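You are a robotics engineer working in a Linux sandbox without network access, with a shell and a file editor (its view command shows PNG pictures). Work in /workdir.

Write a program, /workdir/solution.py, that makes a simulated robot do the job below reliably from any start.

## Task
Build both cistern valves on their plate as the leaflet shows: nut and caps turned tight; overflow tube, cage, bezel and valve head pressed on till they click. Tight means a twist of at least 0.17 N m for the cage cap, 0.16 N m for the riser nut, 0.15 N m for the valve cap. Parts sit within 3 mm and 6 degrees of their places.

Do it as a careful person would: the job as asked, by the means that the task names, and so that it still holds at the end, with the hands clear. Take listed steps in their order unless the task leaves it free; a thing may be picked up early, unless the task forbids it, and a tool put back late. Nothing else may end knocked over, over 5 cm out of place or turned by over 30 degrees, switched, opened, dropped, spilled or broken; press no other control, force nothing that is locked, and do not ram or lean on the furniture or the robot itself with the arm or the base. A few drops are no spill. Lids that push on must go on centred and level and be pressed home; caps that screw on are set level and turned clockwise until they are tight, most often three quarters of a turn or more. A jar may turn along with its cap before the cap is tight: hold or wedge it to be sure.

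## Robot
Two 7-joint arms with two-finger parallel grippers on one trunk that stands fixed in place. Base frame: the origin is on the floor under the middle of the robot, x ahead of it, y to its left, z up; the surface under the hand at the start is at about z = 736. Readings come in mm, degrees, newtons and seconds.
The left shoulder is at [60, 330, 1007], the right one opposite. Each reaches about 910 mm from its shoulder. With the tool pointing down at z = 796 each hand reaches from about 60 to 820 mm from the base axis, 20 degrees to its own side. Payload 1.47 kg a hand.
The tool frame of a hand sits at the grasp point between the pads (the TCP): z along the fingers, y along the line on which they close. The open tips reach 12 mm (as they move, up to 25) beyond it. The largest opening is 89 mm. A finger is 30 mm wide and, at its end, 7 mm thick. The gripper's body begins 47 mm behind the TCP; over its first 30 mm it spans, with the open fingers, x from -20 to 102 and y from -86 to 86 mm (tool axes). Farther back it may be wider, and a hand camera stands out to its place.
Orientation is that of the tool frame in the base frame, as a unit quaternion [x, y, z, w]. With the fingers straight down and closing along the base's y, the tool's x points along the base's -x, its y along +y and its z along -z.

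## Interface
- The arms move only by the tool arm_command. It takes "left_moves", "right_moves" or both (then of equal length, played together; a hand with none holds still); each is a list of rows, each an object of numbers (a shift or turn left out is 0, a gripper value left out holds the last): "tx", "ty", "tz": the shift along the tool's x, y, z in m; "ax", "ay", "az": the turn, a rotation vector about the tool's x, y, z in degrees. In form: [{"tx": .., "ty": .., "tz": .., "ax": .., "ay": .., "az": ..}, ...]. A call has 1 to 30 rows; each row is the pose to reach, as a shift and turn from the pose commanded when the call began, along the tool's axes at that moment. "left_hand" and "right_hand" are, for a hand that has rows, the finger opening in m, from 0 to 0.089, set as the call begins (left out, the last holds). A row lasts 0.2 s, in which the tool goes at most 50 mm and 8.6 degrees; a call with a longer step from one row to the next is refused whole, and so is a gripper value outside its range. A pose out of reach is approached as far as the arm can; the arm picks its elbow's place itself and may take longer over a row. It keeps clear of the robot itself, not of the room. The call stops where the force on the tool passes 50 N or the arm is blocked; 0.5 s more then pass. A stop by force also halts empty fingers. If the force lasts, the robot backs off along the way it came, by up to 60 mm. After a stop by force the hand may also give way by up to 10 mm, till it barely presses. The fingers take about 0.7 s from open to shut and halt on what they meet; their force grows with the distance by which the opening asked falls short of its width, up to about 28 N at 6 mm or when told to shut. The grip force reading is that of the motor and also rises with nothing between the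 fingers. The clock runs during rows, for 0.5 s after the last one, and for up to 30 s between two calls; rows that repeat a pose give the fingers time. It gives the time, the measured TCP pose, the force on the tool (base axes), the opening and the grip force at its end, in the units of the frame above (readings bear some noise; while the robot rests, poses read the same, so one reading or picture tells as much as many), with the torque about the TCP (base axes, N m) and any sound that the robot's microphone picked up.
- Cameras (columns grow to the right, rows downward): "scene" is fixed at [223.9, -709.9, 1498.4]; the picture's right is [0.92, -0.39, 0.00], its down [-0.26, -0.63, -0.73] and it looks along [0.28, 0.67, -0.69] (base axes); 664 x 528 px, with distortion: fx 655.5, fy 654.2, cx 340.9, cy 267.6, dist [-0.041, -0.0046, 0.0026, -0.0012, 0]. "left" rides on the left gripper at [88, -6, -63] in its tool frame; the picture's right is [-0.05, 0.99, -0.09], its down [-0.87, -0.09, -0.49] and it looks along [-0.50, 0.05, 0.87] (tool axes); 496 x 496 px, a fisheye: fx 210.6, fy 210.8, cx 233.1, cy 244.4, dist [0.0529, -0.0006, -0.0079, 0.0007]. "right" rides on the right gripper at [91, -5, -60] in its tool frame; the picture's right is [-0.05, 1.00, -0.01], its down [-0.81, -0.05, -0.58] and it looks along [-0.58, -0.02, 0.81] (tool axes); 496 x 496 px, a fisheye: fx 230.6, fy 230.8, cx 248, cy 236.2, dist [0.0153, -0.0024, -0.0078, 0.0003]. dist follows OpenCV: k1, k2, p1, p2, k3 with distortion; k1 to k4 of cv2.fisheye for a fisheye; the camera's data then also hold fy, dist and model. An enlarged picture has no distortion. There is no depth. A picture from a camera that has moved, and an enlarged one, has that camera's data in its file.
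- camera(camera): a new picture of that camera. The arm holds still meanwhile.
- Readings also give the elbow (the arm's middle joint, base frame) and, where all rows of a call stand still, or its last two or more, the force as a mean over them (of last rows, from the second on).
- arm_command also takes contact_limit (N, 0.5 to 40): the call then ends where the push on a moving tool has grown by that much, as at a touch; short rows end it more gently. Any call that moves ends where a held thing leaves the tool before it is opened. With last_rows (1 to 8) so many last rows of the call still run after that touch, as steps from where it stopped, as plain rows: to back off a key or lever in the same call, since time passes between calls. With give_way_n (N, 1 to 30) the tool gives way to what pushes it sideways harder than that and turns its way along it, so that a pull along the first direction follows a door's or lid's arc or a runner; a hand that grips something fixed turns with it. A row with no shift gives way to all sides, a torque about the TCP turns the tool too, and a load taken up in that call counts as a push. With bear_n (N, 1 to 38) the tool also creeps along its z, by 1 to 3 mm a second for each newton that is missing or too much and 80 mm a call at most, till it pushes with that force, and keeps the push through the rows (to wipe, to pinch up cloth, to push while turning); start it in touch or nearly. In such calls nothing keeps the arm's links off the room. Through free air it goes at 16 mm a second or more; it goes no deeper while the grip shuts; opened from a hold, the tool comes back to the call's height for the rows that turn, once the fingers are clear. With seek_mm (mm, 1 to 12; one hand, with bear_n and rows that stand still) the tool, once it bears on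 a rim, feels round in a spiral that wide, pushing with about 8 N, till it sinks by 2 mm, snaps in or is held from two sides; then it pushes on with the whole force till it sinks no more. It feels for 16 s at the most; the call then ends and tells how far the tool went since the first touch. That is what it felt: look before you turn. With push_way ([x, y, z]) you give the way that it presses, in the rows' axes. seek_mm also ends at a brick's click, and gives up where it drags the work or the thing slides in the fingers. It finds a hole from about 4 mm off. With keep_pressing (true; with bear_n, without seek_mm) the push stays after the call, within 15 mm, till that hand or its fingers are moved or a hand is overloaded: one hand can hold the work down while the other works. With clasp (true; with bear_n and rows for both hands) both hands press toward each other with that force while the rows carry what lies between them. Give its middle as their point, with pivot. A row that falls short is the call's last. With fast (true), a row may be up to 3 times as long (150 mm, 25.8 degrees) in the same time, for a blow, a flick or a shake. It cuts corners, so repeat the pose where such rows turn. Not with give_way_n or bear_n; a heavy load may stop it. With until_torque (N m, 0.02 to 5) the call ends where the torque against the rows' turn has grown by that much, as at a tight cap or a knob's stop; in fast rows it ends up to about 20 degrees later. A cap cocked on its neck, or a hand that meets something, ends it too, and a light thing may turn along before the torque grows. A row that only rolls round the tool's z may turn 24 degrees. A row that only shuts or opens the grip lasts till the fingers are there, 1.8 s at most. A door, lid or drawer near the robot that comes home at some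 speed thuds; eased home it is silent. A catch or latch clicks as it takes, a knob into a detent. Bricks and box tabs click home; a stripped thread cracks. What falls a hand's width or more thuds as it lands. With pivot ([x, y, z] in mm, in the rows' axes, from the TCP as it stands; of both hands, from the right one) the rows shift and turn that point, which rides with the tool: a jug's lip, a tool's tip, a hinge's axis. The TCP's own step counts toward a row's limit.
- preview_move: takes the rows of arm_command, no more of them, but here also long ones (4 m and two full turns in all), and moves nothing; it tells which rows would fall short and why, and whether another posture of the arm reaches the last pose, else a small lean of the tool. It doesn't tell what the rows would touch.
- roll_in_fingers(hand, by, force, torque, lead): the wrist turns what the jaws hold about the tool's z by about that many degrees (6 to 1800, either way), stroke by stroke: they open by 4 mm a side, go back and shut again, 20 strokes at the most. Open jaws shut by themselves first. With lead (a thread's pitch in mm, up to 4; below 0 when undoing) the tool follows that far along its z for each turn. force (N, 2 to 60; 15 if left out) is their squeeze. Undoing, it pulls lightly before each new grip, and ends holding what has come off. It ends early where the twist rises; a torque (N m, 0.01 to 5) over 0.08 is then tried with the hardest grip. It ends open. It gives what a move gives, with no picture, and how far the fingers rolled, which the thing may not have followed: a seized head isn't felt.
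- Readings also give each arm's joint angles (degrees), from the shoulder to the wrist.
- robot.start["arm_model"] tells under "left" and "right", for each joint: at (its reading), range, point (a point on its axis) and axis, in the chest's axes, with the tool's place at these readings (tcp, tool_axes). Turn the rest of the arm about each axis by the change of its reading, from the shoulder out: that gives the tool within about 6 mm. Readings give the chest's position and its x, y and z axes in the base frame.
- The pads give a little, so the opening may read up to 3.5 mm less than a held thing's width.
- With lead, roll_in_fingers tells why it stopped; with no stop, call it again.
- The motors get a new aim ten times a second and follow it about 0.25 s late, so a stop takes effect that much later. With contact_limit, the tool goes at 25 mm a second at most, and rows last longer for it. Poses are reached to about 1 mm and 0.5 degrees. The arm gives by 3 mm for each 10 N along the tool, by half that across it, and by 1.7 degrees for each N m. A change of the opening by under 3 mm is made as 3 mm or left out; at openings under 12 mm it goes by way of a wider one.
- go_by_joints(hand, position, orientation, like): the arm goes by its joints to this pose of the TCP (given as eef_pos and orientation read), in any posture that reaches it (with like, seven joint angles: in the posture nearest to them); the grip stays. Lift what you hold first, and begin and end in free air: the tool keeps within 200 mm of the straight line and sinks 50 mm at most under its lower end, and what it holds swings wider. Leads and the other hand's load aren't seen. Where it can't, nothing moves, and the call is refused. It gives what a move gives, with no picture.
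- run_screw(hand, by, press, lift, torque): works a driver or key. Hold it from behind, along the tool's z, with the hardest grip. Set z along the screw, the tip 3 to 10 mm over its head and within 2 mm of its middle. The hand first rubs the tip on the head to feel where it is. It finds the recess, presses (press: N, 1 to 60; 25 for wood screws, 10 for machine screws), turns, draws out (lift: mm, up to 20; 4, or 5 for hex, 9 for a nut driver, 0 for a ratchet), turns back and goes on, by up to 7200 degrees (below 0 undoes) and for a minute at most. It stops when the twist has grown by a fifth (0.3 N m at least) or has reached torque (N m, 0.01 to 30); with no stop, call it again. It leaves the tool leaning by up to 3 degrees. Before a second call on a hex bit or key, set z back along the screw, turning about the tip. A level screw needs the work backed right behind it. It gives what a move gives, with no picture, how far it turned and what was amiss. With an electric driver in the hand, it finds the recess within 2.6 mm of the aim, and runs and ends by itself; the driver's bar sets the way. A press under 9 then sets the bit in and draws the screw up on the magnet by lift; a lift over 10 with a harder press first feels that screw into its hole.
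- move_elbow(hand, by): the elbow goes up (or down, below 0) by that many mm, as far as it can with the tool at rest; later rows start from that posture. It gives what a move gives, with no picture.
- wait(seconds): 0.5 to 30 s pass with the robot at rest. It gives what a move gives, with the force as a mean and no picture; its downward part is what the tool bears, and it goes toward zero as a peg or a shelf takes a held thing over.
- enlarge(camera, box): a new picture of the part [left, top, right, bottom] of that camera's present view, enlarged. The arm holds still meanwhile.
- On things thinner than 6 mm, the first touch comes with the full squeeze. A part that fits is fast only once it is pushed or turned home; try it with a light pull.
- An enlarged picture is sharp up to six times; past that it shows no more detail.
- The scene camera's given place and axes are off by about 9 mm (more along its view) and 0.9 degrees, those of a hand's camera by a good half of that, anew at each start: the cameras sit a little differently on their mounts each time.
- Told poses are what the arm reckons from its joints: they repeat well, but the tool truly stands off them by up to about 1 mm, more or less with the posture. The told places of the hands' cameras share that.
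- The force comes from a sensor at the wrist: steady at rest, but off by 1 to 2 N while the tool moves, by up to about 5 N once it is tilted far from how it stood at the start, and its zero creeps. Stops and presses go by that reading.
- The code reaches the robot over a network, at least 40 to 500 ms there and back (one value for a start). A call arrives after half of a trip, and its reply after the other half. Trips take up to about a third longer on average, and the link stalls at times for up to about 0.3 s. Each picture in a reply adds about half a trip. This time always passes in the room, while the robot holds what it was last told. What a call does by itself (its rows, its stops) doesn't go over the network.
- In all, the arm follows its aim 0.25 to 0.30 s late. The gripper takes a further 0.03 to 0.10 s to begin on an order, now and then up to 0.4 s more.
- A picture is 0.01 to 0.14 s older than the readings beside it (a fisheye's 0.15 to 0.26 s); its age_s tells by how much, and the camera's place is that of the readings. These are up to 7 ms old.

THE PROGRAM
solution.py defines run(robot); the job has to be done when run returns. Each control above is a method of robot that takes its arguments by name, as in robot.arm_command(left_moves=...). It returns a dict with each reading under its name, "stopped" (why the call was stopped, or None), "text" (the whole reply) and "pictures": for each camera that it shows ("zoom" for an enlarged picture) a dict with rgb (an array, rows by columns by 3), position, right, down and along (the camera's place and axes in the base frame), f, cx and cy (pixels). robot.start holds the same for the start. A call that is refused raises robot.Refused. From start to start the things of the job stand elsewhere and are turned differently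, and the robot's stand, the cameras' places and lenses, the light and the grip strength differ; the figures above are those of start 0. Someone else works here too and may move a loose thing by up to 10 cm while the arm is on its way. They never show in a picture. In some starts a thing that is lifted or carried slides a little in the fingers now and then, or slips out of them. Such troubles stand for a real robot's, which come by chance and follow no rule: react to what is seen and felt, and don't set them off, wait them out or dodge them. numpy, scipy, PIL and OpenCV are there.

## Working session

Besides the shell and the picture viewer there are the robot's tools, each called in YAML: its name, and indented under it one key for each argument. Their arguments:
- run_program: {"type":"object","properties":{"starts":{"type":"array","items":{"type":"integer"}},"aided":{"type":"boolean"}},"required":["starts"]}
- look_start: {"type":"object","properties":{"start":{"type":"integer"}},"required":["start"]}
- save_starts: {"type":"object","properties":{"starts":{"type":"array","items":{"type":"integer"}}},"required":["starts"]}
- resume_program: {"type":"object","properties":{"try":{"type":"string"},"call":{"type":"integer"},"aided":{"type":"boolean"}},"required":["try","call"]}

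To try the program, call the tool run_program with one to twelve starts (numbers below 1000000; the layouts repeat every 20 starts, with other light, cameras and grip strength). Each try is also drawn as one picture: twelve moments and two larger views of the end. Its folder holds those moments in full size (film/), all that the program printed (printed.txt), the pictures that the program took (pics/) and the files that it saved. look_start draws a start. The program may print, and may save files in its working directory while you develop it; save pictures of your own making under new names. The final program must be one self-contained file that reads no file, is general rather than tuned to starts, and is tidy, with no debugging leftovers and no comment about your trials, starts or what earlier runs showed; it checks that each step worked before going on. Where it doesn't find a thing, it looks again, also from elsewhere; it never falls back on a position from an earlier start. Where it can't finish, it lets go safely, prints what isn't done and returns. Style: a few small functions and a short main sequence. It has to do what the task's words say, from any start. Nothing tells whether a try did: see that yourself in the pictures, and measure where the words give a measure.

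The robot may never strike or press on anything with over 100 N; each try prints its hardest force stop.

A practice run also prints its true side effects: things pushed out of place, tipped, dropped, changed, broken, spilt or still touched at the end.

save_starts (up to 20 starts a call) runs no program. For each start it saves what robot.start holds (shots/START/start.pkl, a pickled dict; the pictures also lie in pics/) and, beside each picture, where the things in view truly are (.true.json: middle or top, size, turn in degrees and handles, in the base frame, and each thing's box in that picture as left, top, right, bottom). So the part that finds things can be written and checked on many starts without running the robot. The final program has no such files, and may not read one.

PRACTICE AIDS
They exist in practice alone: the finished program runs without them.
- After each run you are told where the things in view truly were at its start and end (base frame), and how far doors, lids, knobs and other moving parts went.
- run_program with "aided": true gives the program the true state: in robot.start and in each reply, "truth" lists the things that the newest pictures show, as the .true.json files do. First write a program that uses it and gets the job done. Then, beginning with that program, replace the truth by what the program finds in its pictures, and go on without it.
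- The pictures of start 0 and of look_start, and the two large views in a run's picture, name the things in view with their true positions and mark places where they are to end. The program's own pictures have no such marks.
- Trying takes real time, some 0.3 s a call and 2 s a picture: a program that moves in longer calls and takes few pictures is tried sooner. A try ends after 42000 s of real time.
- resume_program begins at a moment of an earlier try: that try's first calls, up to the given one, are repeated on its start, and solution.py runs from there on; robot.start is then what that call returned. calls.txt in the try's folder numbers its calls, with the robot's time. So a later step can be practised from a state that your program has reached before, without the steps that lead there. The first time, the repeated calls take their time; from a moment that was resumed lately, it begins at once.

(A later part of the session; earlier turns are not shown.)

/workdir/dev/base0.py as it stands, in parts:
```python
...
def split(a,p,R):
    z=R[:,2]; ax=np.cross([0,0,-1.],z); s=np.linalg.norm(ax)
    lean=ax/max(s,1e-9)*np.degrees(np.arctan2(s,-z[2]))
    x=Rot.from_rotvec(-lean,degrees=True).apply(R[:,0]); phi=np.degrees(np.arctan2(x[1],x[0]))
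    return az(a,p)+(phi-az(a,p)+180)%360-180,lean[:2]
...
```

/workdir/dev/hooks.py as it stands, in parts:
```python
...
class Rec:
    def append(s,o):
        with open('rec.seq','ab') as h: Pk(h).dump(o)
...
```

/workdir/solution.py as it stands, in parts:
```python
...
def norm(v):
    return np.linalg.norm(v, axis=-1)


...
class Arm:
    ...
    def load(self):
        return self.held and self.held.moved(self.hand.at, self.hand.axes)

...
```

run_program:
  starts: [162,163,164,165,166,167,168,169,178,179]
  aided: false

```text
start 162: the program ran to its end; ended at 2313 s after 1652 calls; force stops 0; side effects: none; picture: runs/108_start162/film.png
truly, at the start (base frame, mm): outlet seal middle [776.0, -154.0, 749.0], turned 63.0 degrees; half flush float middle [437.0, 480.0, 753.0], turned -18.0 degrees; float spacer middle [637.0, -34.0, 749.0], turned 69.0 degrees; full flush float middle [521.0, 504.0, 749.0], turned 180.0 degrees; ring button middle [574.0, 16.0, 752.0], turned -93.0 degrees; centre button middle [263.0, 596.0, 754.0], turned -42.0 degrees; cone washer middle [363.0, 148.0, 744.0], turned 123.0 degrees; grit filter middle [532.0, -264.0, 751.0], turned -140.0 degrees; riser pipe middle [543.0, -207.0, 788.0], turned -82.0 degrees; float stop middle [592.0, 277.0, 747.0], turned 110.0 degrees; fill float middle [410.0, -114.0, 761.0], turned -115.0 degrees; diaphragm middle [340.0, 222.0, 748.0], turned 13.0 degrees; overflow tube middle [396.0, 75.0, 757.0], turned 176.0 degrees; valve cage middle [466.0, 343.0, 782.0], turned -99.0 degrees; cage cap middle [646.0, 91.0, 753.0], turned 46.0 degrees; button bezel middle [526.0, -123.0, 755.0], turned -17.0 degrees
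truly, at the end (base frame, mm): outlet seal middle [487.0, 220.0, 768.0], turned -154.0 degrees; half flush float middle [487.0, 220.0, 809.0], turned -123.0 degrees; float spacer middle [487.0, 220.0, 832.0], turned 92.0 degrees; full flush float middle [487.0, 221.0, 850.0], turned 106.0 degrees; ring button middle [487.0, 221.0, 919.0], turned -63.0 degrees; centre button middle [487.0, 221.0, 920.0], turned -103.0 degrees; cone washer middle [501.0, 87.0, 775.0], turned 136.0 degrees; grit filter middle [500.0, 86.0, 811.0], turned -36.0 degrees; riser pipe middle [500.0, 87.0, 828.0], turned -54.0 degrees; float stop middle [500.0, 86.0, 795.0], turned 68.0 degrees; fill float middle [500.0, 87.0, 824.0], turned 118.0 degrees; diaphragm middle [499.0, 87.0, 891.0], turned 24.0 degrees; overflow tube middle [487.0, 220.0, 821.0], turned 95.0 degrees; valve cage middle [486.0, 221.0, 824.0], turned -4.0 degrees; cage cap middle [486.0, 221.0, 889.0], turned 155.0 degrees; button bezel middle [486.0, 221.0, 907.0], turned -3.0 degrees
The riser nut is tight at 0.69 N m.
At the fill float: the left arm, on its way, stopped in row 11 (left hand): the held thing left the tool; the commanded pose is now the measured one.
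The cage cap is tight at 0.45 N m.
The valve cap is tight at 0.57 N m.

start 163: the program ran to its end; ended at 2339 s after 1599 calls; force stops 0; side effects: none; picture: runs/108_start163/film.png
truly, at the start (base frame, mm): outlet seal middle [360.0, 67.0, 739.0], turned -97.0 degrees; half flush float middle [246.0, 516.0, 743.0], turned 57.0 degrees; float spacer middle [262.0, 392.0, 739.0], turned -154.0 degrees; full flush float middle [373.0, 310.0, 739.0], turned 41.0 degrees; ring button middle [443.0, 330.0, 742.0], turned 103.0 degrees; centre button middle [494.0, -99.0, 744.0], turned 4.0 degrees; cone washer middle [382.0, 246.0, 734.0], turned -156.0 degrees; grit filter middle [304.0, 233.0, 741.0], turned -73.0 degrees; riser pipe middle [585.0, 3.0, 778.0], turned -97.0 degrees; float stop middle [386.0, 447.0, 737.0], turned -136.0 degrees; fill float middle [377.0, -126.0, 751.0], turned 91.0 degrees; diaphragm middle [522.0, -149.0, 738.0], turned 4.0 degrees; overflow tube middle [542.0, 134.0, 748.0], turned 169.0 degrees; valve cage middle [516.0, 468.0, 765.0], turned 168.0 degrees; cage cap middle [449.0, -185.0, 743.0], turned -53.0 degrees; button bezel middle [593.0, -124.0, 745.0], turned 175.0 degrees
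truly, at the end (base frame, mm): outlet seal middle [463.0, 131.0, 758.0], turned -129.0 degrees; half flush float middle [464.0, 131.0, 798.0], turned -15.0 degrees; float spacer middle [463.0, 131.0, 820.0], turned 161.0 degrees; full flush float middle [464.0, 131.0, 839.0], turned 10.0 degrees; ring button middle [465.0, 131.0, 905.0], turned 73.0 degrees; centre button middle [465.0, 131.0, 907.0], turned 61.0 degrees; cone washer middle [472.0, -1.0, 765.0], turned -107.0 degrees; grit filter middle [471.0, 0.0, 800.0], turned -164.0 degrees; riser pipe middle [471.0, -1.0, 817.0], turned -113.0 degrees; float stop middle [471.0, -1.0, 784.0], turned 129.0 degrees; fill float middle [471.0, -1.0, 812.0], turned 165.0 degrees; diaphragm middle [471.0, -1.0, 878.0], turned 28.0 degrees; overflow tube middle [463.0, 131.0, 809.0], turned 5.0 degrees; valve cage middle [465.0, 131.0, 813.0], turned 52.0 degrees; cage cap middle [465.0, 131.0, 876.0], turned 134.0 degrees; button bezel middle [465.0, 131.0, 894.0], turned -95.0 degrees
The riser nut is tight at 0.60 N m.
At the valve cage: the left arm, on its way, stopped in row 7 (left hand): the held thing left the tool; the commanded pose is now the measured one.
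The cage cap is tight at 0.54 N m.
The valve cap is tight at 0.42 N m.

start 164: the program ran to its end; ended at 2624 s after 1582 calls; force stops 0; side effects: none; picture: runs/108_start164/film.png
truly, at the start (base frame, mm): outlet seal middle [400.0, 506.0, 754.0], turned 1.0 degrees; half flush float middle [344.0, 292.0, 758.0], turned -88.0 degrees; float spacer middle [301.0, 353.0, 754.0], turned 126.0 degrees; full flush float middle [550.0, 504.0, 754.0], turned -102.0 degrees; ring button middle [598.0, 378.0, 757.0], turned -110.0 degrees; centre button middle [410.0, 54.0, 759.0], turned -160.0 degrees; cone washer middle [312.0, -98.0, 749.0], turned -9.0 degrees; grit filter middle [420.0, 12.0, 756.0], turned -165.0 degrees; riser pipe middle [405.0, -268.0, 790.0], turned -152.0 degrees; float stop middle [320.0, -202.0, 752.0], turned 81.0 degrees; fill float middle [650.0, -284.0, 765.0], turned 108.0 degrees; diaphragm middle [351.0, -4.0, 753.0], turned -46.0 degrees; overflow tube middle [367.0, 139.0, 762.0], turned 156.0 degrees; valve cage middle [459.0, 361.0, 778.0], turned -88.0 degrees; cage cap middle [714.0, 505.0, 757.0], turned 72.0 degrees; button bezel middle [593.0, 101.0, 760.0], turned 35.0 degrees
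truly, at the end (base frame, mm): outlet seal middle [491.0, 99.0, 771.0], turned -89.0 degrees; half flush float middle [491.0, 99.0, 809.0], turned -87.0 degrees; float spacer middle [491.0, 99.0, 830.0], turned 112.0 degrees; full flush float middle [491.0, 99.0, 847.0], turned -131.0 degrees; ring button middle [492.0, 100.0, 909.0], turned 161.0 degrees; centre button middle [491.0, 100.0, 911.0], turned -55.0 degrees; cone washer middle [489.0, -23.0, 778.0], turned -1.0 degrees; grit filter middle [489.0, -23.0, 811.0], turned -165.0 degrees; riser pipe middle [489.0, -24.0, 826.0], turned -121.0 degrees; float stop middle [489.0, -24.0, 796.0], turned 144.0 degrees; fill float middle [489.0, -23.0, 822.0], turned -176.0 degrees; diaphragm middle [489.0, -24.0, 884.0], turned -75.0 degrees; overflow tube middle [491.0, 99.0, 820.0], turned 12.0 degrees; valve cage middle [491.0, 100.0, 823.0], turned 24.0 degrees; cage cap middle [491.0, 100.0, 882.0], turned -146.0 degrees; button bezel middle [491.0, 100.0, 899.0], turned 20.0 degrees
The riser nut is tight at 0.51 N m.
At the cage cap: the fingers missed the cage cap.
At the cage cap: a snap fit came loose.
The cage cap is tight at 0.45 N m.
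The valve cap is tight at 0.40 N m.

start 165: the program ran to its end; ended at 2404 s after 1728 calls; force stops 0; side effects: none; picture: runs/108_start165/film.png
truly, at the start (base frame, mm): outlet seal middle [533.0, 129.0, 752.0], turned -153.0 degrees; half flush float middle [397.0, 85.0, 756.0], turned 148.0 degrees; float spacer middle [541.0, 371.0, 752.0], turned -80.0 degrees; full flush float middle [375.0, -247.0, 752.0], turned 143.0 degrees; ring button middle [492.0, 261.0, 755.0], turned 78.0 degrees; centre button middle [732.0, 258.0, 757.0], turned 27.0 degrees; cone washer middle [336.0, -112.0, 747.0], turned 177.0 degrees; grit filter middle [641.0, -75.0, 754.0], turned 11.0 degrees; riser pipe middle [378.0, 0.0, 791.0], turned 64.0 degrees; float stop middle [394.0, -303.0, 750.0], turned 3.0 degrees; fill float middle [460.0, -251.0, 765.0], turned -107.0 degrees; diaphragm middle [368.0, -519.0, 751.0], turned -155.0 degrees; overflow tube middle [644.0, -188.0, 761.0], turned -21.0 degrees; valve cage middle [611.0, 259.0, 779.0], turned 96.0 degrees; cage cap middle [617.0, -454.0, 756.0], turned 152.0 degrees; button bezel middle [341.0, 240.0, 758.0], turned 8.0 degrees
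truly, at the end (base frame, mm): outlet seal middle [514.0, -3.0, 771.0], turned -80.0 degrees; half flush float middle [514.0, -3.0, 812.0], turned -153.0 degrees; float spacer middle [514.0, -4.0, 835.0], turned -111.0 degrees; full flush float middle [514.0, -3.0, 853.0], turned 173.0 degrees; ring button middle [514.0, -3.0, 921.0], turned 48.0 degrees; centre button middle [514.0, -4.0, 923.0], turned -137.0 degrees; cone washer middle [509.0, -137.0, 778.0], turned -170.0 degrees; grit filter middle [508.0, -137.0, 814.0], turned -20.0 degrees; riser pipe middle [508.0, -137.0, 831.0], turned 62.0 degrees; float stop middle [507.0, -137.0, 798.0], turned -54.0 degrees; fill float middle [508.0, -137.0, 827.0], turned 14.0 degrees; overflow tube middle [514.0, -3.0, 824.0], turned 127.0 degrees; valve cage middle [514.0, -3.0, 827.0], turned 0.0 degrees; cage cap middle [514.0, -3.0, 891.0], turned -44.0 degrees; button bezel middle [514.0, -3.0, 910.0], turned -7.0 degrees; riser nut middle [508.0, -138.0, 778.0], turned -176.0 degrees
At the half flush float: the half flush float is not where it was.
The riser nut is tight at 0.63 N m.
At the valve head: the right arm did not get where it should.
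The cage cap is tight at 0.41 N m.
The valve cap is tight at 0.57 N m.

start 166: the program ran to its end; ended at 2824 s after 1669 calls; force stops 0; side effects: none; picture: runs/108_start166/film.png
truly, at the start (base frame, mm): outlet seal middle [649.0, 81.0, 752.0], turned 80.0 degrees; half flush float middle [339.0, 466.0, 756.0], turned -56.0 degrees; float spacer middle [433.0, -242.0, 752.0], turned 44.0 degrees; full flush float middle [468.0, 250.0, 752.0], turned -99.0 degrees; ring button middle [498.0, 327.0, 755.0], turned 92.0 degrees; centre button middle [375.0, 168.0, 757.0], turned 9.0 degrees; cone washer middle [517.0, -160.0, 747.0], turned -20.0 degrees; grit filter middle [355.0, -12.0, 754.0], turned -117.0 degrees; riser pipe middle [458.0, 80.0, 791.0], turned 164.0 degrees; float stop middle [646.0, -15.0, 750.0], turned -160.0 degrees; fill float middle [502.0, -306.0, 765.0], turned -179.0 degrees; diaphragm middle [566.0, 468.0, 751.0], turned 113.0 degrees; overflow tube middle [357.0, 254.0, 761.0], turned -160.0 degrees; valve cage middle [842.0, 349.0, 779.0], turned -24.0 degrees; cage cap middle [356.0, 360.0, 756.0], turned -159.0 degrees; button bezel middle [675.0, 174.0, 758.0], turned 44.0 degrees
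truly, at the end (base frame, mm): outlet seal middle [551.0, 139.0, 771.0], turned 47.0 degrees; half flush float middle [551.0, 139.0, 812.0], turned -130.0 degrees; float spacer middle [551.0, 139.0, 834.0], turned 104.0 degrees; full flush float middle [551.0, 139.0, 853.0], turned 141.0 degrees; ring button middle [551.0, 139.0, 920.0], turned 79.0 degrees; centre button middle [552.0, 139.0, 922.0], turned 25.0 degrees; cone washer middle [549.0, 6.0, 778.0], turned -60.0 degrees; grit filter middle [549.0, 6.0, 814.0], turned -88.0 degrees; riser pipe middle [549.0, 6.0, 831.0], turned 123.0 degrees; float stop middle [548.0, 6.0, 798.0], turned -132.0 degrees; fill float middle [549.0, 6.0, 826.0], turned -74.0 degrees; diaphragm middle [549.0, 5.0, 893.0], turned 54.0 degrees; overflow tube middle [551.0, 139.0, 823.0], turned 131.0 degrees; valve cage middle [551.0, 140.0, 827.0], turned -77.0 degrees; cage cap middle [551.0, 140.0, 891.0], turned 16.0 degrees; button bezel middle [551.0, 140.0, 909.0], turned 59.0 degrees
At the cone washer: the cone washer is not on its valve.
The riser nut is tight at 0.62 N m.
At the cage cap: a snap fit came loose.
The cage cap is tight at 0.43 N m.
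The valve cap is tight at 0.48 N m.

start 167: the program ran to its end; ended at 2377 s after 1652 calls; force stops 0; side effects: none; picture: runs/108_start167/film.png
truly, at the start (base frame, mm): outlet seal middle [395.0, 400.0, 740.0], turned 55.0 degrees; half flush float middle [360.0, 116.0, 744.0], turned 1.0 degrees; float spacer middle [348.0, -565.0, 740.0], turned 172.0 degrees; full flush float middle [641.0, 251.0, 740.0], turned 135.0 degrees; ring button middle [426.0, 212.0, 743.0], turned -61.0 degrees; centre button middle [326.0, 224.0, 745.0], turned -158.0 degrees; cone washer middle [632.0, -124.0, 735.0], turned 83.0 degrees; grit filter middle [438.0, -74.0, 742.0], turned 109.0 degrees; riser pipe middle [586.0, -201.0, 779.0], turned -1.0 degrees; float stop middle [320.0, -141.0, 738.0], turned -40.0 degrees; fill float middle [376.0, -243.0, 752.0], turned 51.0 degrees; diaphragm middle [548.0, -477.0, 739.0], turned -166.0 degrees; overflow tube middle [719.0, 49.0, 749.0], turned 118.0 degrees; valve cage middle [756.0, 207.0, 766.0], turned -64.0 degrees; cage cap middle [550.0, -296.0, 744.0], turned -137.0 degrees; button bezel middle [433.0, 7.0, 747.0], turned 86.0 degrees
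truly, at the end (base frame, mm): outlet seal middle [510.0, -20.0, 759.0], turned 10.0 degrees; half flush float middle [510.0, -20.0, 800.0], turned 17.0 degrees; full flush float middle [510.0, -20.0, 842.0], turned 152.0 degrees; ring button middle [510.0, -21.0, 910.0], turned -75.0 degrees; centre button middle [511.0, -21.0, 912.0], turned -174.0 degrees; cone washer middle [496.0, -155.0, 766.0], turned 42.0 degrees; grit filter middle [497.0, -156.0, 802.0], turned 94.0 degrees; riser pipe middle [496.0, -156.0, 819.0], turned 1.0 degrees; float stop middle [497.0, -156.0, 786.0], turned -100.0 degrees; fill float middle [496.0, -156.0, 815.0], turned 82.0 degrees; diaphragm middle [496.0, -156.0, 883.0], turned -121.0 degrees; overflow tube middle [510.0, -20.0, 812.0], turned 74.0 degrees; valve cage middle [510.0, -21.0, 815.0], turned -25.0 degrees; cage cap middle [510.0, -21.0, 880.0], turned 85.0 degrees; button bezel middle [510.0, -21.0, 899.0], turned -44.0 degrees; riser nut middle [497.0, -156.0, 766.0], turned 20.0 degrees
The riser nut is tight at 0.37 N m.
The cage cap is tight at 0.55 N m.
The valve cap is tight at 0.50 N m.

start 168: the program ran to its end; ended at 2264 s after 1666 calls; force stops 0; side effects: none; picture: runs/108_start168/film.png
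truly, at the start (base frame, mm): outlet seal middle [616.0, 458.0, 748.0], turned 127.0 degrees; half flush float middle [390.0, 365.0, 752.0], turned 165.0 degrees; float spacer middle [477.0, -144.0, 748.0], turned -40.0 degrees; full flush float middle [725.0, -257.0, 748.0], turned -131.0 degrees; ring button middle [500.0, -201.0, 751.0], turned 85.0 degrees; centre button middle [422.0, -22.0, 753.0], turned 160.0 degrees; cone washer middle [366.0, 208.0, 743.0], turned 41.0 degrees; grit filter middle [442.0, 113.0, 750.0], turned -53.0 degrees; riser pipe middle [644.0, -83.0, 787.0], turned -3.0 degrees; float stop middle [340.0, 506.0, 746.0], turned -143.0 degrees; fill float middle [654.0, -159.0, 760.0], turned -154.0 degrees; diaphragm middle [635.0, 127.0, 747.0], turned -98.0 degrees; overflow tube middle [687.0, 66.0, 757.0], turned -143.0 degrees; valve cage middle [741.0, 411.0, 774.0], turned -28.0 degrees; cage cap middle [420.0, -282.0, 751.0], turned -85.0 degrees; button bezel middle [722.0, 106.0, 754.0], turned -160.0 degrees
truly, at the end (base frame, mm): outlet seal middle [542.0, 144.0, 766.0], turned -37.0 degrees; half flush float middle [542.0, 143.0, 807.0], turned 128.0 degrees; float spacer middle [542.0, 144.0, 830.0], turned 5.0 degrees; full flush float middle [542.0, 144.0, 848.0], turned -56.0 degrees; ring button middle [542.0, 145.0, 916.0], turned 114.0 degrees; centre button middle [542.0, 145.0, 917.0], turned 166.0 degrees; cone washer middle [543.0, 10.0, 773.0], turned 91.0 degrees; grit filter middle [542.0, 11.0, 810.0], turned -83.0 degrees; riser pipe middle [543.0, 10.0, 826.0], turned -49.0 degrees; float stop middle [543.0, 10.0, 793.0], turned 162.0 degrees; fill float middle [542.0, 10.0, 822.0], turned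 -94.0 degrees; diaphragm middle [542.0, 10.0, 888.0], turned -130.0 degrees; overflow tube middle [542.0, 144.0, 819.0], turned 37.0 degrees; valve cage middle [542.0, 144.0, 822.0], turned 82.0 degrees; cage cap middle [542.0, 144.0, 886.0], turned -105.0 degrees; button bezel middle [542.0, 144.0, 904.0], turned -24.0 degrees
At the half flush float: the left arm, on its way, stopped in row 5 (left hand): the held thing left the tool; the commanded pose is now the measured one.
The riser nut is tight at 0.37 N m.
The cage cap is tight at 0.41 N m.
The valve cap is tight at 0.38 N m.

start 169: the program ran to its end; ended at 2110 s after 1612 calls; force stops 0; side effects: none; picture: runs/108_start169/film.png
truly, at the start (base frame, mm): outlet seal middle [397.0, 26.0, 754.0], turned -98.0 degrees; half flush float middle [420.0, -207.0, 758.0], turned 87.0 degrees; float spacer middle [585.0, 111.0, 754.0], turned -86.0 degrees; full flush float middle [275.0, 458.0, 754.0], turned 107.0 degrees; ring button middle [621.0, -9.0, 757.0], turned 128.0 degrees; centre button middle [287.0, 311.0, 758.0], turned 120.0 degrees; cone washer middle [503.0, -106.0, 749.0], turned -44.0 degrees; grit filter middle [370.0, 246.0, 756.0], turned 58.0 degrees; riser pipe middle [445.0, -310.0, 790.0], turned 45.0 degrees; float stop middle [362.0, -301.0, 752.0], turned 54.0 degrees; fill float middle [583.0, -444.0, 765.0], turned 115.0 degrees; diaphragm middle [301.0, -47.0, 753.0], turned -157.0 degrees; overflow tube middle [517.0, 385.0, 762.0], turned 147.0 degrees; valve cage middle [615.0, 542.0, 778.0], turned 100.0 degrees; cage cap middle [484.0, 286.0, 757.0], turned 171.0 degrees; button bezel middle [379.0, 124.0, 760.0], turned -73.0 degrees
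truly, at the end (base frame, mm): outlet seal middle [483.0, 112.0, 771.0], turned -65.0 degrees; half flush float middle [483.0, 113.0, 810.0], turned 117.0 degrees; float spacer middle [484.0, 112.0, 831.0], turned -116.0 degrees; full flush float middle [483.0, 112.0, 848.0], turned 47.0 degrees; ring button middle [483.0, 112.0, 911.0], turned 128.0 degrees; centre button middle [482.0, 112.0, 913.0], turned 93.0 degrees; cone washer middle [496.0, -12.0, 778.0], turned 12.0 degrees; grit filter middle [495.0, -12.0, 812.0], turned 43.0 degrees; riser pipe middle [495.0, -13.0, 827.0], turned 75.0 degrees; float stop middle [495.0, -12.0, 796.0], turned 85.0 degrees; fill float middle [495.0, -12.0, 823.0], turned -140.0 degrees; diaphragm middle [495.0, -13.0, 886.0], turned -173.0 degrees; overflow tube middle [483.0, 112.0, 820.0], turned -80.0 degrees; valve cage middle [482.0, 113.0, 823.0], turned 85.0 degrees; cage cap middle [482.0, 113.0, 884.0], turned 42.0 degrees; button bezel middle [482.0, 113.0, 901.0], turned 79.0 degrees
The riser nut is tight at 0.38 N m.
The cage cap is tight at 0.56 N m.
The valve cap is tight at 0.37 N m.

start 178: the program ran to its end; ended at 3131 s after 1763 calls; force stops 0; side effects: none; picture: runs/108_start178/film.png
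truly, at the start (base frame, mm): outlet seal middle [748.0, -300.0, 746.0], turned -72.0 degrees; half flush float middle [759.0, 353.0, 750.0], turned -103.0 degrees; float spacer middle [513.0, 415.0, 745.0], turned 160.0 degrees; full flush float middle [381.0, -271.0, 745.0], turned -21.0 degrees; ring button middle [588.0, 376.0, 749.0], turned -23.0 degrees; centre button middle [389.0, 449.0, 750.0], turned -102.0 degrees; cone washer middle [675.0, -87.0, 740.0], turned 53.0 degrees; grit filter middle [409.0, -180.0, 748.0], turned -98.0 degrees; riser pipe middle [610.0, -195.0, 785.0], turned -42.0 degrees; float stop middle [417.0, 315.0, 743.0], turned -104.0 degrees; fill float middle [633.0, -11.0, 758.0], turned -29.0 degrees; diaphragm middle [629.0, 443.0, 744.0], turned -173.0 degrees; overflow tube middle [439.0, 69.0, 754.0], turned -171.0 degrees; valve cage middle [506.0, 315.0, 772.0], turned 76.0 degrees; cage cap middle [347.0, -91.0, 749.0], turned -101.0 degrees; button bezel middle [671.0, 88.0, 752.0], turned -118.0 degrees
truly, at the end (base frame, mm): outlet seal middle [547.0, 109.0, 764.0], turned -29.0 degrees; half flush float middle [547.0, 109.0, 805.0], turned -133.0 degrees; float spacer middle [547.0, 109.0, 828.0], turned 54.0 degrees; full flush float middle [547.0, 109.0, 846.0], turned 8.0 degrees; ring button middle [548.0, 109.0, 914.0], turned -53.0 degrees; centre button middle [548.0, 109.0, 915.0], turned -148.0 degrees; cone washer middle [543.0, -25.0, 771.0], turned 140.0 degrees; grit filter middle [542.0, -25.0, 807.0], turned -98.0 degrees; riser pipe middle [542.0, -25.0, 824.0], turned -11.0 degrees; float stop middle [542.0, -25.0, 791.0], turned 105.0 degrees; fill float middle [542.0, -25.0, 820.0],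 turned -59.0 degrees; diaphragm middle [541.0, -26.0, 886.0], turned 97.0 degrees; overflow tube middle [547.0, 109.0, 817.0], turned 46.0 degrees; valve cage middle [547.0, 109.0, 820.0], turned 53.0 degrees; cage cap middle [547.0, 109.0, 884.0], turned -144.0 degrees; button bezel middle [547.0, 109.0, 902.0], turned -88.0 degrees
The riser nut is tight at 0.57 N m.
At the valve cage: the valve cage is not where it was.
At the cage cap: a snap fit came loose.
The cage cap is tight at 0.67 N m.
The valve cap is tight at 0.38 N m.

start 179: the program ran to its end; ended at 3313 s after 1760 calls; force stops 0; side effects: none; picture: runs/108_start179/film.png
truly, at the start (base frame, mm): outlet seal middle [519.0, -384.0, 756.0], turned 39.0 degrees; half flush float middle [410.0, 368.0, 760.0], turned -173.0 degrees; float spacer middle [587.0, -293.0, 756.0], turned 140.0 degrees; full flush float middle [311.0, 397.0, 756.0], turned -23.0 degrees; ring button middle [417.0, -150.0, 759.0], turned 87.0 degrees; centre button middle [327.0, -159.0, 760.0], turned 0.0 degrees; cone washer middle [403.0, 69.0, 752.0], turned 158.0 degrees; grit filter middle [566.0, 48.0, 758.0], turned 110.0 degrees; riser pipe middle [557.0, 113.0, 791.0], turned -151.0 degrees; float stop middle [327.0, 143.0, 754.0], turned 4.0 degrees; fill float middle [356.0, -38.0, 767.0], turned 137.0 degrees; diaphragm middle [393.0, 470.0, 755.0], turned 66.0 degrees; overflow tube middle [474.0, 229.0, 768.0], turned 103.0 degrees; valve cage middle [291.0, 533.0, 780.0], turned -157.0 degrees; cage cap middle [610.0, 358.0, 759.0], turned 164.0 degrees; button bezel middle [645.0, -175.0, 762.0], turned -41.0 degrees
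truly, at the end (base frame, mm): outlet seal middle [481.0, 134.0, 773.0], turned 81.0 degrees; half flush float middle [481.0, 133.0, 810.0], turned 141.0 degrees; float spacer middle [481.0, 133.0, 830.0], turned -174.0 degrees; full flush float middle [481.0, 133.0, 846.0], turned -67.0 degrees; ring button middle [481.0, 134.0, 907.0], turned 103.0 degrees; centre button middle [480.0, 134.0, 908.0], turned 12.0 degrees; cone washer middle [491.0, 13.0, 779.0], turned 124.0 degrees; grit filter middle [490.0, 13.0, 812.0], turned 155.0 degrees; riser pipe middle [490.0, 13.0, 826.0], turned -148.0 degrees; float stop middle [490.0, 13.0, 797.0], turned 6.0 degrees; fill float middle [490.0, 13.0, 823.0], turned 151.0 degrees; diaphragm middle [491.0, 13.0, 882.0], turned 3.0 degrees; overflow tube middle [481.0, 134.0, 820.0], turned 170.0 degrees; valve cage middle [481.0, 133.0, 823.0], turned 63.0 degrees; cage cap middle [481.0, 133.0, 881.0], turned -137.0 degrees; button bezel middle [481.0, 133.0, 897.0], turned -88.0 degrees
At the riser nut: the right hand did not get to the riser nut.
The riser nut is tight at 0.39 N m.
At the valve cage: the left arm did not get where it should.
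The cage cap is tight at 0.49 N m.
At the valve cap: the valve head cannot be held.
At the valve cap: the valve head cannot be held.
The valve cap is tight at 0.36 N m.
```

```bash
cd /workdir; cmp solution.py dev/final_108.py && echo same; cat dev/ends.py; ls runs/108_start179 runs/108_start179/film; for s in 162 163 164 165 166 167 168 169 178 179; do echo -n "$s: "; grep -n -i -o -E "heard[^\"]{0,40}" runs/108_start$s/calls.txt | tr '\n' ';' | cut -c1-400; echo; done; head -c 600 runs/108_start179/calls.txt
```

```text
same
# python dev/ends.py RUN  (fill-valve xy per start given in /tmp/xy.json) -> /tmp/e.png
import glob,json,sys,re,numpy as np,cv2
xy=json.load(open('/tmp/xy.json')); rows=[]
num=lambda f:int(re.findall(r'(\d+)_zoom',f)[0])
for d in sorted(glob.glob(f'runs/{sys.argv[1]}_start*')):
    s=d.split('start')[1]
    if s not in xy: continue
    x,y,zw,zd=xy[s]
    pics=sorted(glob.glob(d+'/pics/*_zoom.json'),key=num)
    def miss(f,p):
        j=json.load(open(f)); o=np.array(j['position'])
        a=np.array(j['along'])+np.array(j['right'])*(248-j['cx'])/j['f']+np.array(j['down'])*(248-j['cy'])/j['f']; a/=np.linalg.norm(a); v=np.array(p)-o
        return np.linalg.norm(v-a*(v@a))+100*(np.linalg.norm(v)>220)
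    cap=[f for f in pics if miss(f,(x,y,zd+12))<16][-1]
    print(s,num(cap),num(pics[-1]))
    ims=[cv2.resize(cv2.imread(f[:-4]+'png'),(260,260)) for f in (cap,pics[-1])]
    im=np.hstack(ims); cv2.putText(im,s,(5,25),0,0.8,(0,255,255),2); rows.append(im)
while len(rows)%3: rows.append(0*rows[0])
cv2.imwrite('/tmp/e.png',np.vstack([np.hstack(rows[i:i+3]) for i in range(0,len(rows),3)]))
runs/108_start179:
calls.txt
film
film.png
pics
printed.txt
solution.py

runs/108_start179/film:
00_0s.png
01_58s.png
02_146s.png
03_272s.png
04_535s.png
05_832s.png
06_1148s.png
07_1412s.png
08_1927s.png
09_2377s.png
10_3081s.png
11_3313s.png
162: 
163: 
164: 
165: 
166: 
167: 
168: 
169: 
178: 
179: 
1 5.3 s arm_command
2 8.0 s arm_command
3 9.9 s arm_command
4 15.4 s arm_command
5 17.3 s arm_command
6 19.0 s arm_command
7 19.5 s enlarge
8 20.3 s enlarge
9 21.1 s enlarge
10 22.0 s enlarge
11 22.8 s enlarge
12 23.6 s enlarge
13 29.8 s arm_command
14 30.4 s enlarge
15 33.2 s arm_command
16 33.7 s enlarge
17 36.4 s arm_command
18 37.1 s enlarge
19 41.0 s arm_command
20 41.7 s enlarge
21 45.8 s arm_command
22 46.5 s enlarge
23 49.0 s arm_command
24 49.5 s enlarge
25 52.1 s arm_command
26 52.6 s enlarge
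27 53.4 s enlarge
28 58.1 s arm_command
29 59.8 s arm_command
30 60.3 s enlarge
31 61.1 s en
```

View /workdir/runs/108_start179/film.png

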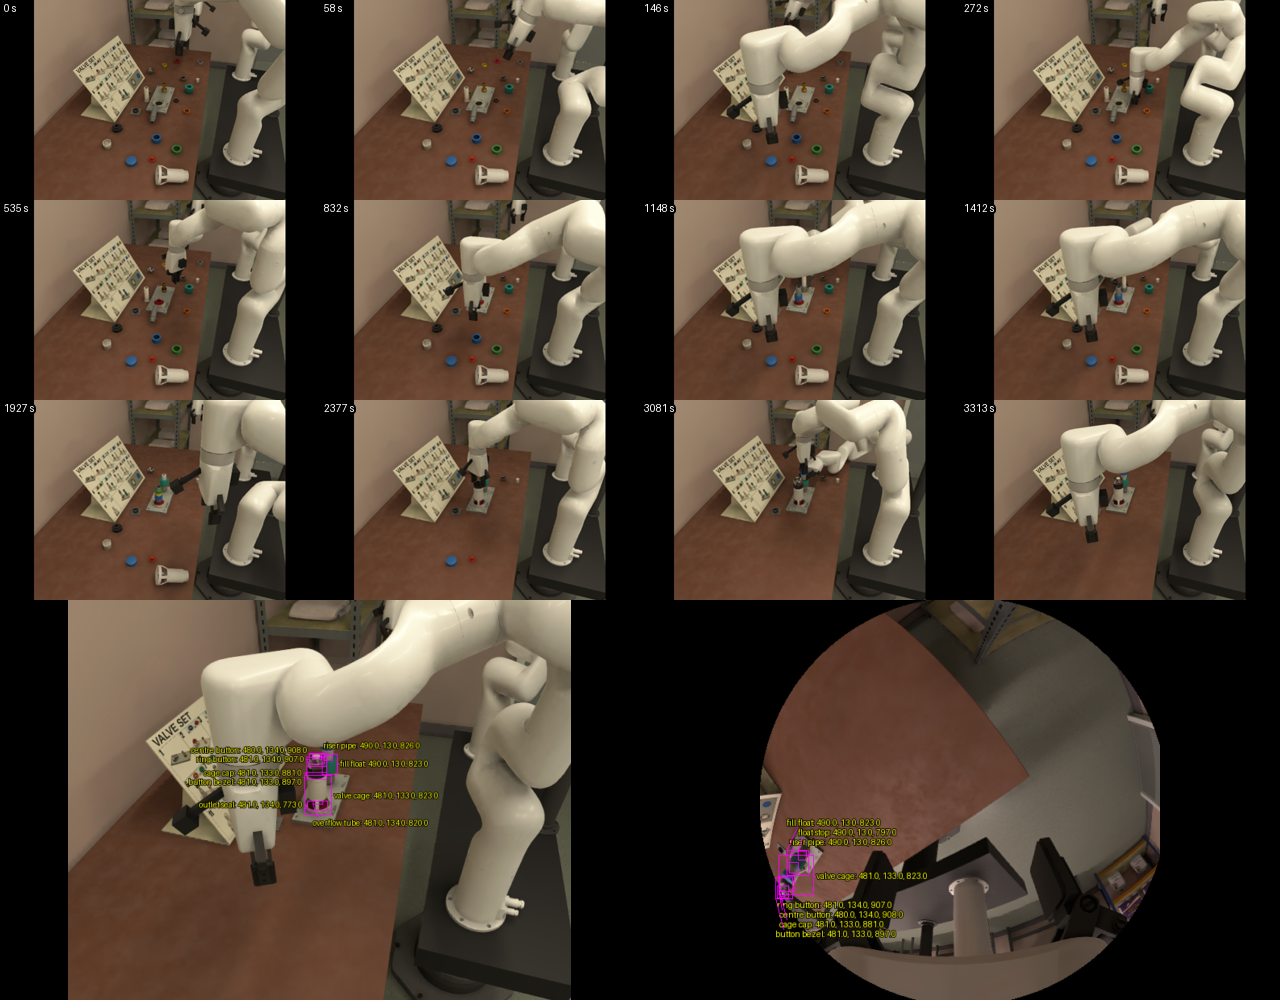

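```bash
cd /workdir; cat > /tmp/xy.json <<'E'
{"162":[500,87,775,891],"163":[471,-1,765,878],"164":[489,-24,778,884],"165":[508,-137,778,894],"166":[549,6,778,893],"167":[496,-156,766,883],"168":[542,10,773,888],"169":[495,-12,778,886],"178":[542,-25,771,886],"179":[490,13,779,882]}
E
python dev/ends.py 108
python - <<'E'
import numpy as np
n='seal half spacer full ring centre washer filter pipe stop fill diaph tube cage cap bezel'.split()
Z={162:[768,809,832,850,919,920,775,811,828,795,824,891,821,824,889,907],
163:[758,798,820,839,905,907,765,800,817,784,812,878,809,813,876,894],
164:[771,809,830,847,909,911,778,811,826,796,822,884,820,823,882,899],
165:[771,812,835,853,921,923,778,814,831,798,827,np.nan,824,827,891,910],
166:[771,812,834,853,920,922,778,814,831,798,826,893,823,827,891,909],
167:[759,800,np.nan,842,910,912,766,802,819,786,815,883,812,815,880,899],
168:[766,807,830,848,916,917,773,810,826,793,822,888,819,822,886,904],
169:[771,810,831,848,911,913,778,812,827,796,823,886,820,823,884,901],
178:[764,805,828,846,914,915,771,807,824,791,820,886,817,820,884,902],
179:[773,810,830,846,907,908,779,812,826,797,823,882,820,823,881,897]}
import runpy
S=runpy.run_path('solution.py')
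names=['outlet seal','half flush float','float spacer','full flush float','ring button','centre button','cone washer','grit filter','riser pipe','float stop','fill float','diaphragm','overflow tube','valve cage','cage cap','button bezel']
L={s.name:s.level+S['SHAPES'][s.name].height/2 for s in S['LEAFLET']}; m=np.array([L[k] for k in names])
print(n)
for s,z in Z.items():
    z=np.array(z,float); ok=np.isfinite(z); p=np.polyfit(m[ok],z[ok],1); r=z-np.polyval(p,m); print(s,'scale %.3f'%p[0],'max %.1f'%np.nanmax(abs(r)),np.round(r,1))
E
```

```text
162 1641 1717
163 1589 1665
164 1580 1651
165 1714 1795
166 1659 1740
167 1639 1719
168 1652 1730
169 1598 1676
178 1755 1835
179 1755 1832
['seal', 'half', 'spacer', 'full', 'ring', 'centre', 'washer', 'filter', 'pipe', 'stop', 'fill', 'diaph', 'tube', 'cage', 'cap', 'bezel']
162 scale 1.080 max 0.6 [ 0.2  0.2  0.2 -0.2  0.3 -0.5 -0.6 -0.5 -0.4  0.4  0.2  0.4  0.2  0.3
  0.4 -0.5]
163 scale 1.056 max 0.7 [ 0.3  0.2 -0.2  0.7 -0.2 -0.1 -0.3 -0.4  0.1  0.1 -0.5  0.3 -0.5  0.7
  0.2 -0.3]
164 scale 0.990 max 0.7 [-0.2  0.3  0.2  0.3 -0.4 -0.1 -0.3 -0.2 -0.7  0.3 -0.5  0.3  0.3  0.6
  0.2 -0.1]
165 scale 1.075 max 0.8 [ 0.   0.2  0.4 -0.  -0.1 -0.  -0.8 -0.5 -0.3  0.3  0.3  nan  0.3  0.4
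 -0.2 -0. ]
166 scale 1.070 max 0.7 [ 0.   0.4 -0.3  0.4 -0.4 -0.2 -0.7 -0.2  0.1  0.5 -0.4  0.5 -0.4  0.7
  0.4 -0.3]
167 scale 1.086 max 0.9 [ 0.3  0.1  nan  0.5 -0.3 -0.2 -0.5 -0.6 -0.5  0.4  0.   0.9  0.1  0.2
 -0.1 -0.1]
168 scale 1.070 max 1.0 [-0.3  0.1  0.4  0.1  0.3 -0.5 -1.   0.4 -0.2  0.2  0.2  0.1  0.3  0.4
  0.1 -0.6]
169 scale 1.006 max 0.7 [-0.1  0.7  0.4  0.2 -0.5 -0.3 -0.4  0.2 -0.5 -0.  -0.2  0.6 -0.4 -0.1
  0.5 -0.1]
178 scale 1.071 max 0.9 [-0.2  0.2  0.5  0.1  0.3 -0.5 -0.9 -0.5 -0.2  0.3  0.3  0.2  0.4  0.5
  0.1 -0.6]
179 scale 0.959 max 0.9 [ 0.   0.6  0.2 -0.2  0.  -0.7 -0.9  0.2 -0.8  0.2  0.3 -0.  -0.   0.4
  0.7 -0. ]
```

View /tmp/e.png

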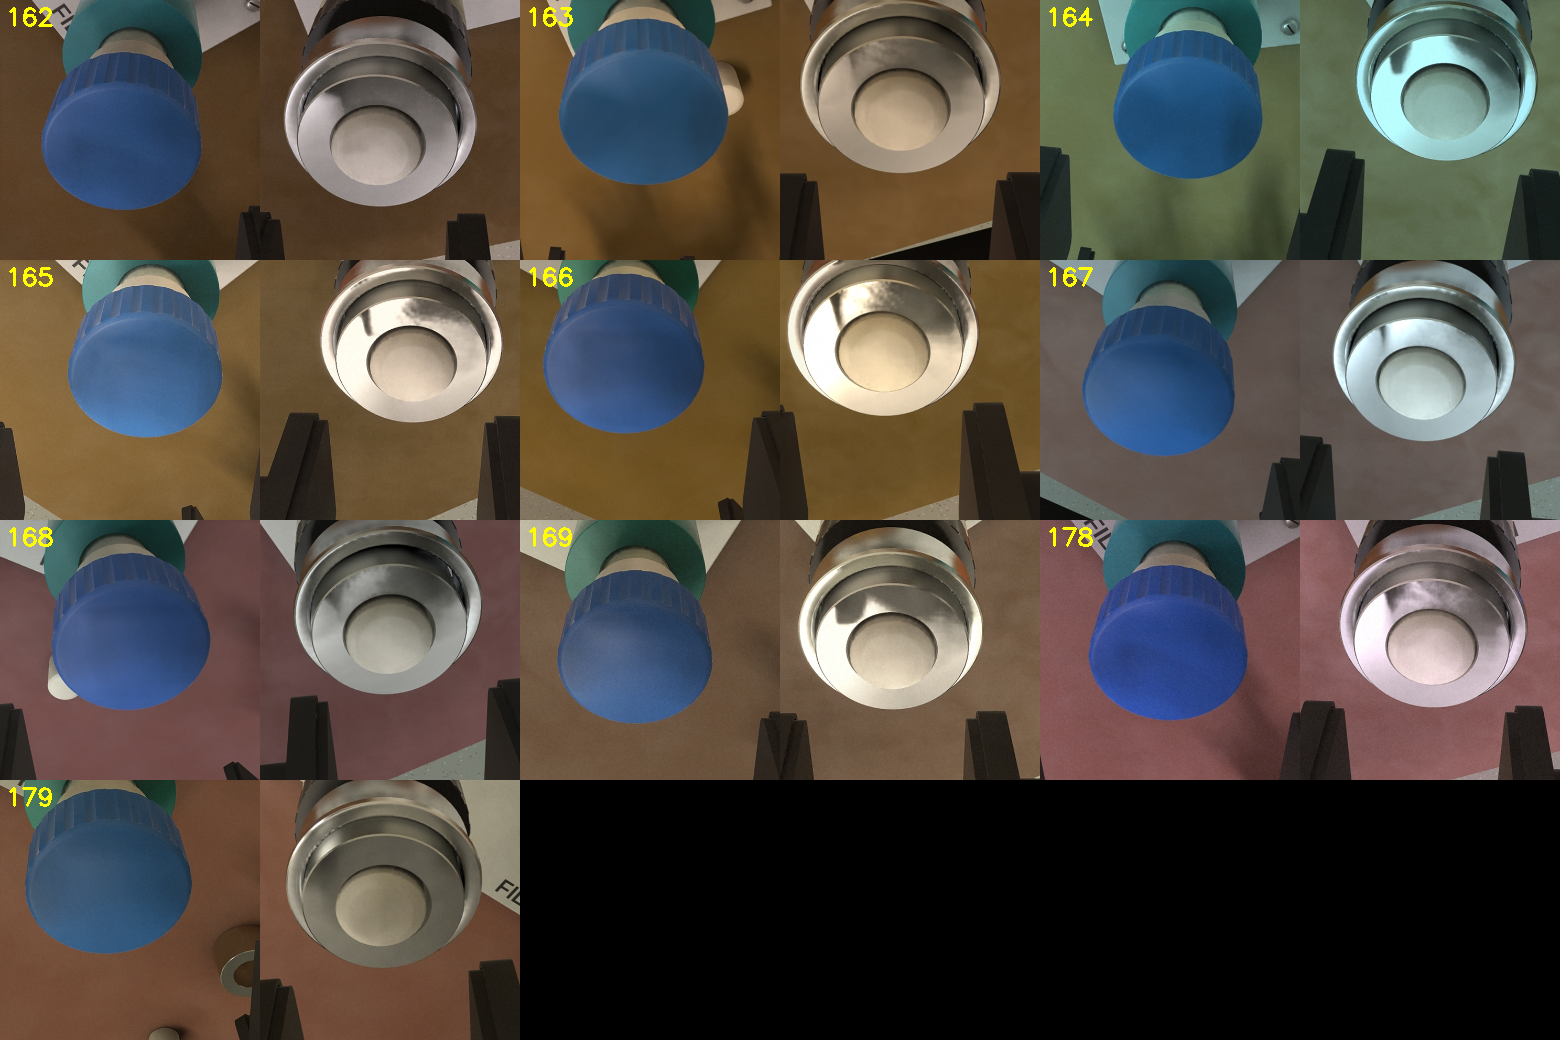

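```bash
cd /workdir; python - <<'E'
import glob,json,re,numpy as np,cv2
num=lambda f:int(re.findall(r'(\d+)_zoom',f)[0])
pics=sorted(glob.glob('runs/108_start165/pics/*_zoom.json'),key=num)
def miss(f,p):
    j=json.load(open(f)); o=np.array(j['position'])
    a=np.array(j['along'])+np.array(j['right'])*(248-j['cx'])/j['f']+np.array(j['down'])*(248-j['cy'])/j['f']; a/=np.linalg.norm(a); v=np.array(p)-o
    return np.linalg.norm(v-a*(v@a))+100*(np.linalg.norm(v)>260)
c=[f for f in pics if miss(f,(508,-137,894))<16][-10:]
ims=[]
for f in c:
    im=cv2.resize(cv2.imread(f[:-4]+'png'),(260,260)); cv2.putText(im,str(num(f)),(5,25),0,0.8,(0,255,255),2); ims.append(im)
cv2.imwrite('/tmp/d.png',np.vstack([np.hstack(ims[:5]),np.hstack(ims[5:])]))
E
cmp solution.py runs/108_start165/solution.py && echo "same as run"; grep -n -i -E "open\(|pickle|truth|start [0-9]|todo|debug|trial" solution.py | head
```

```text
same as run
```

View /tmp/d.png

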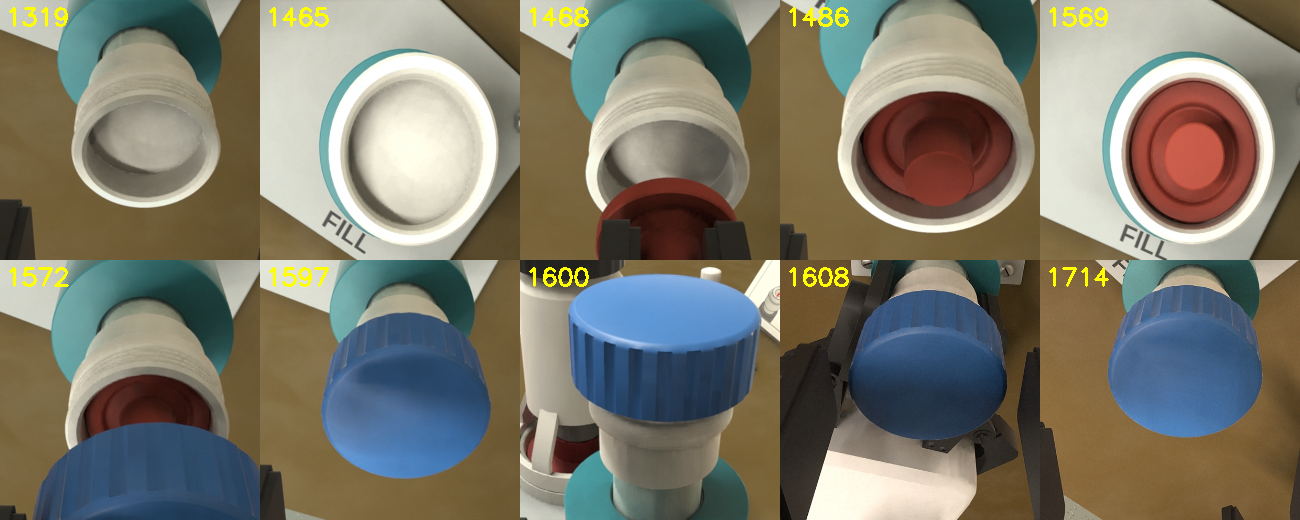

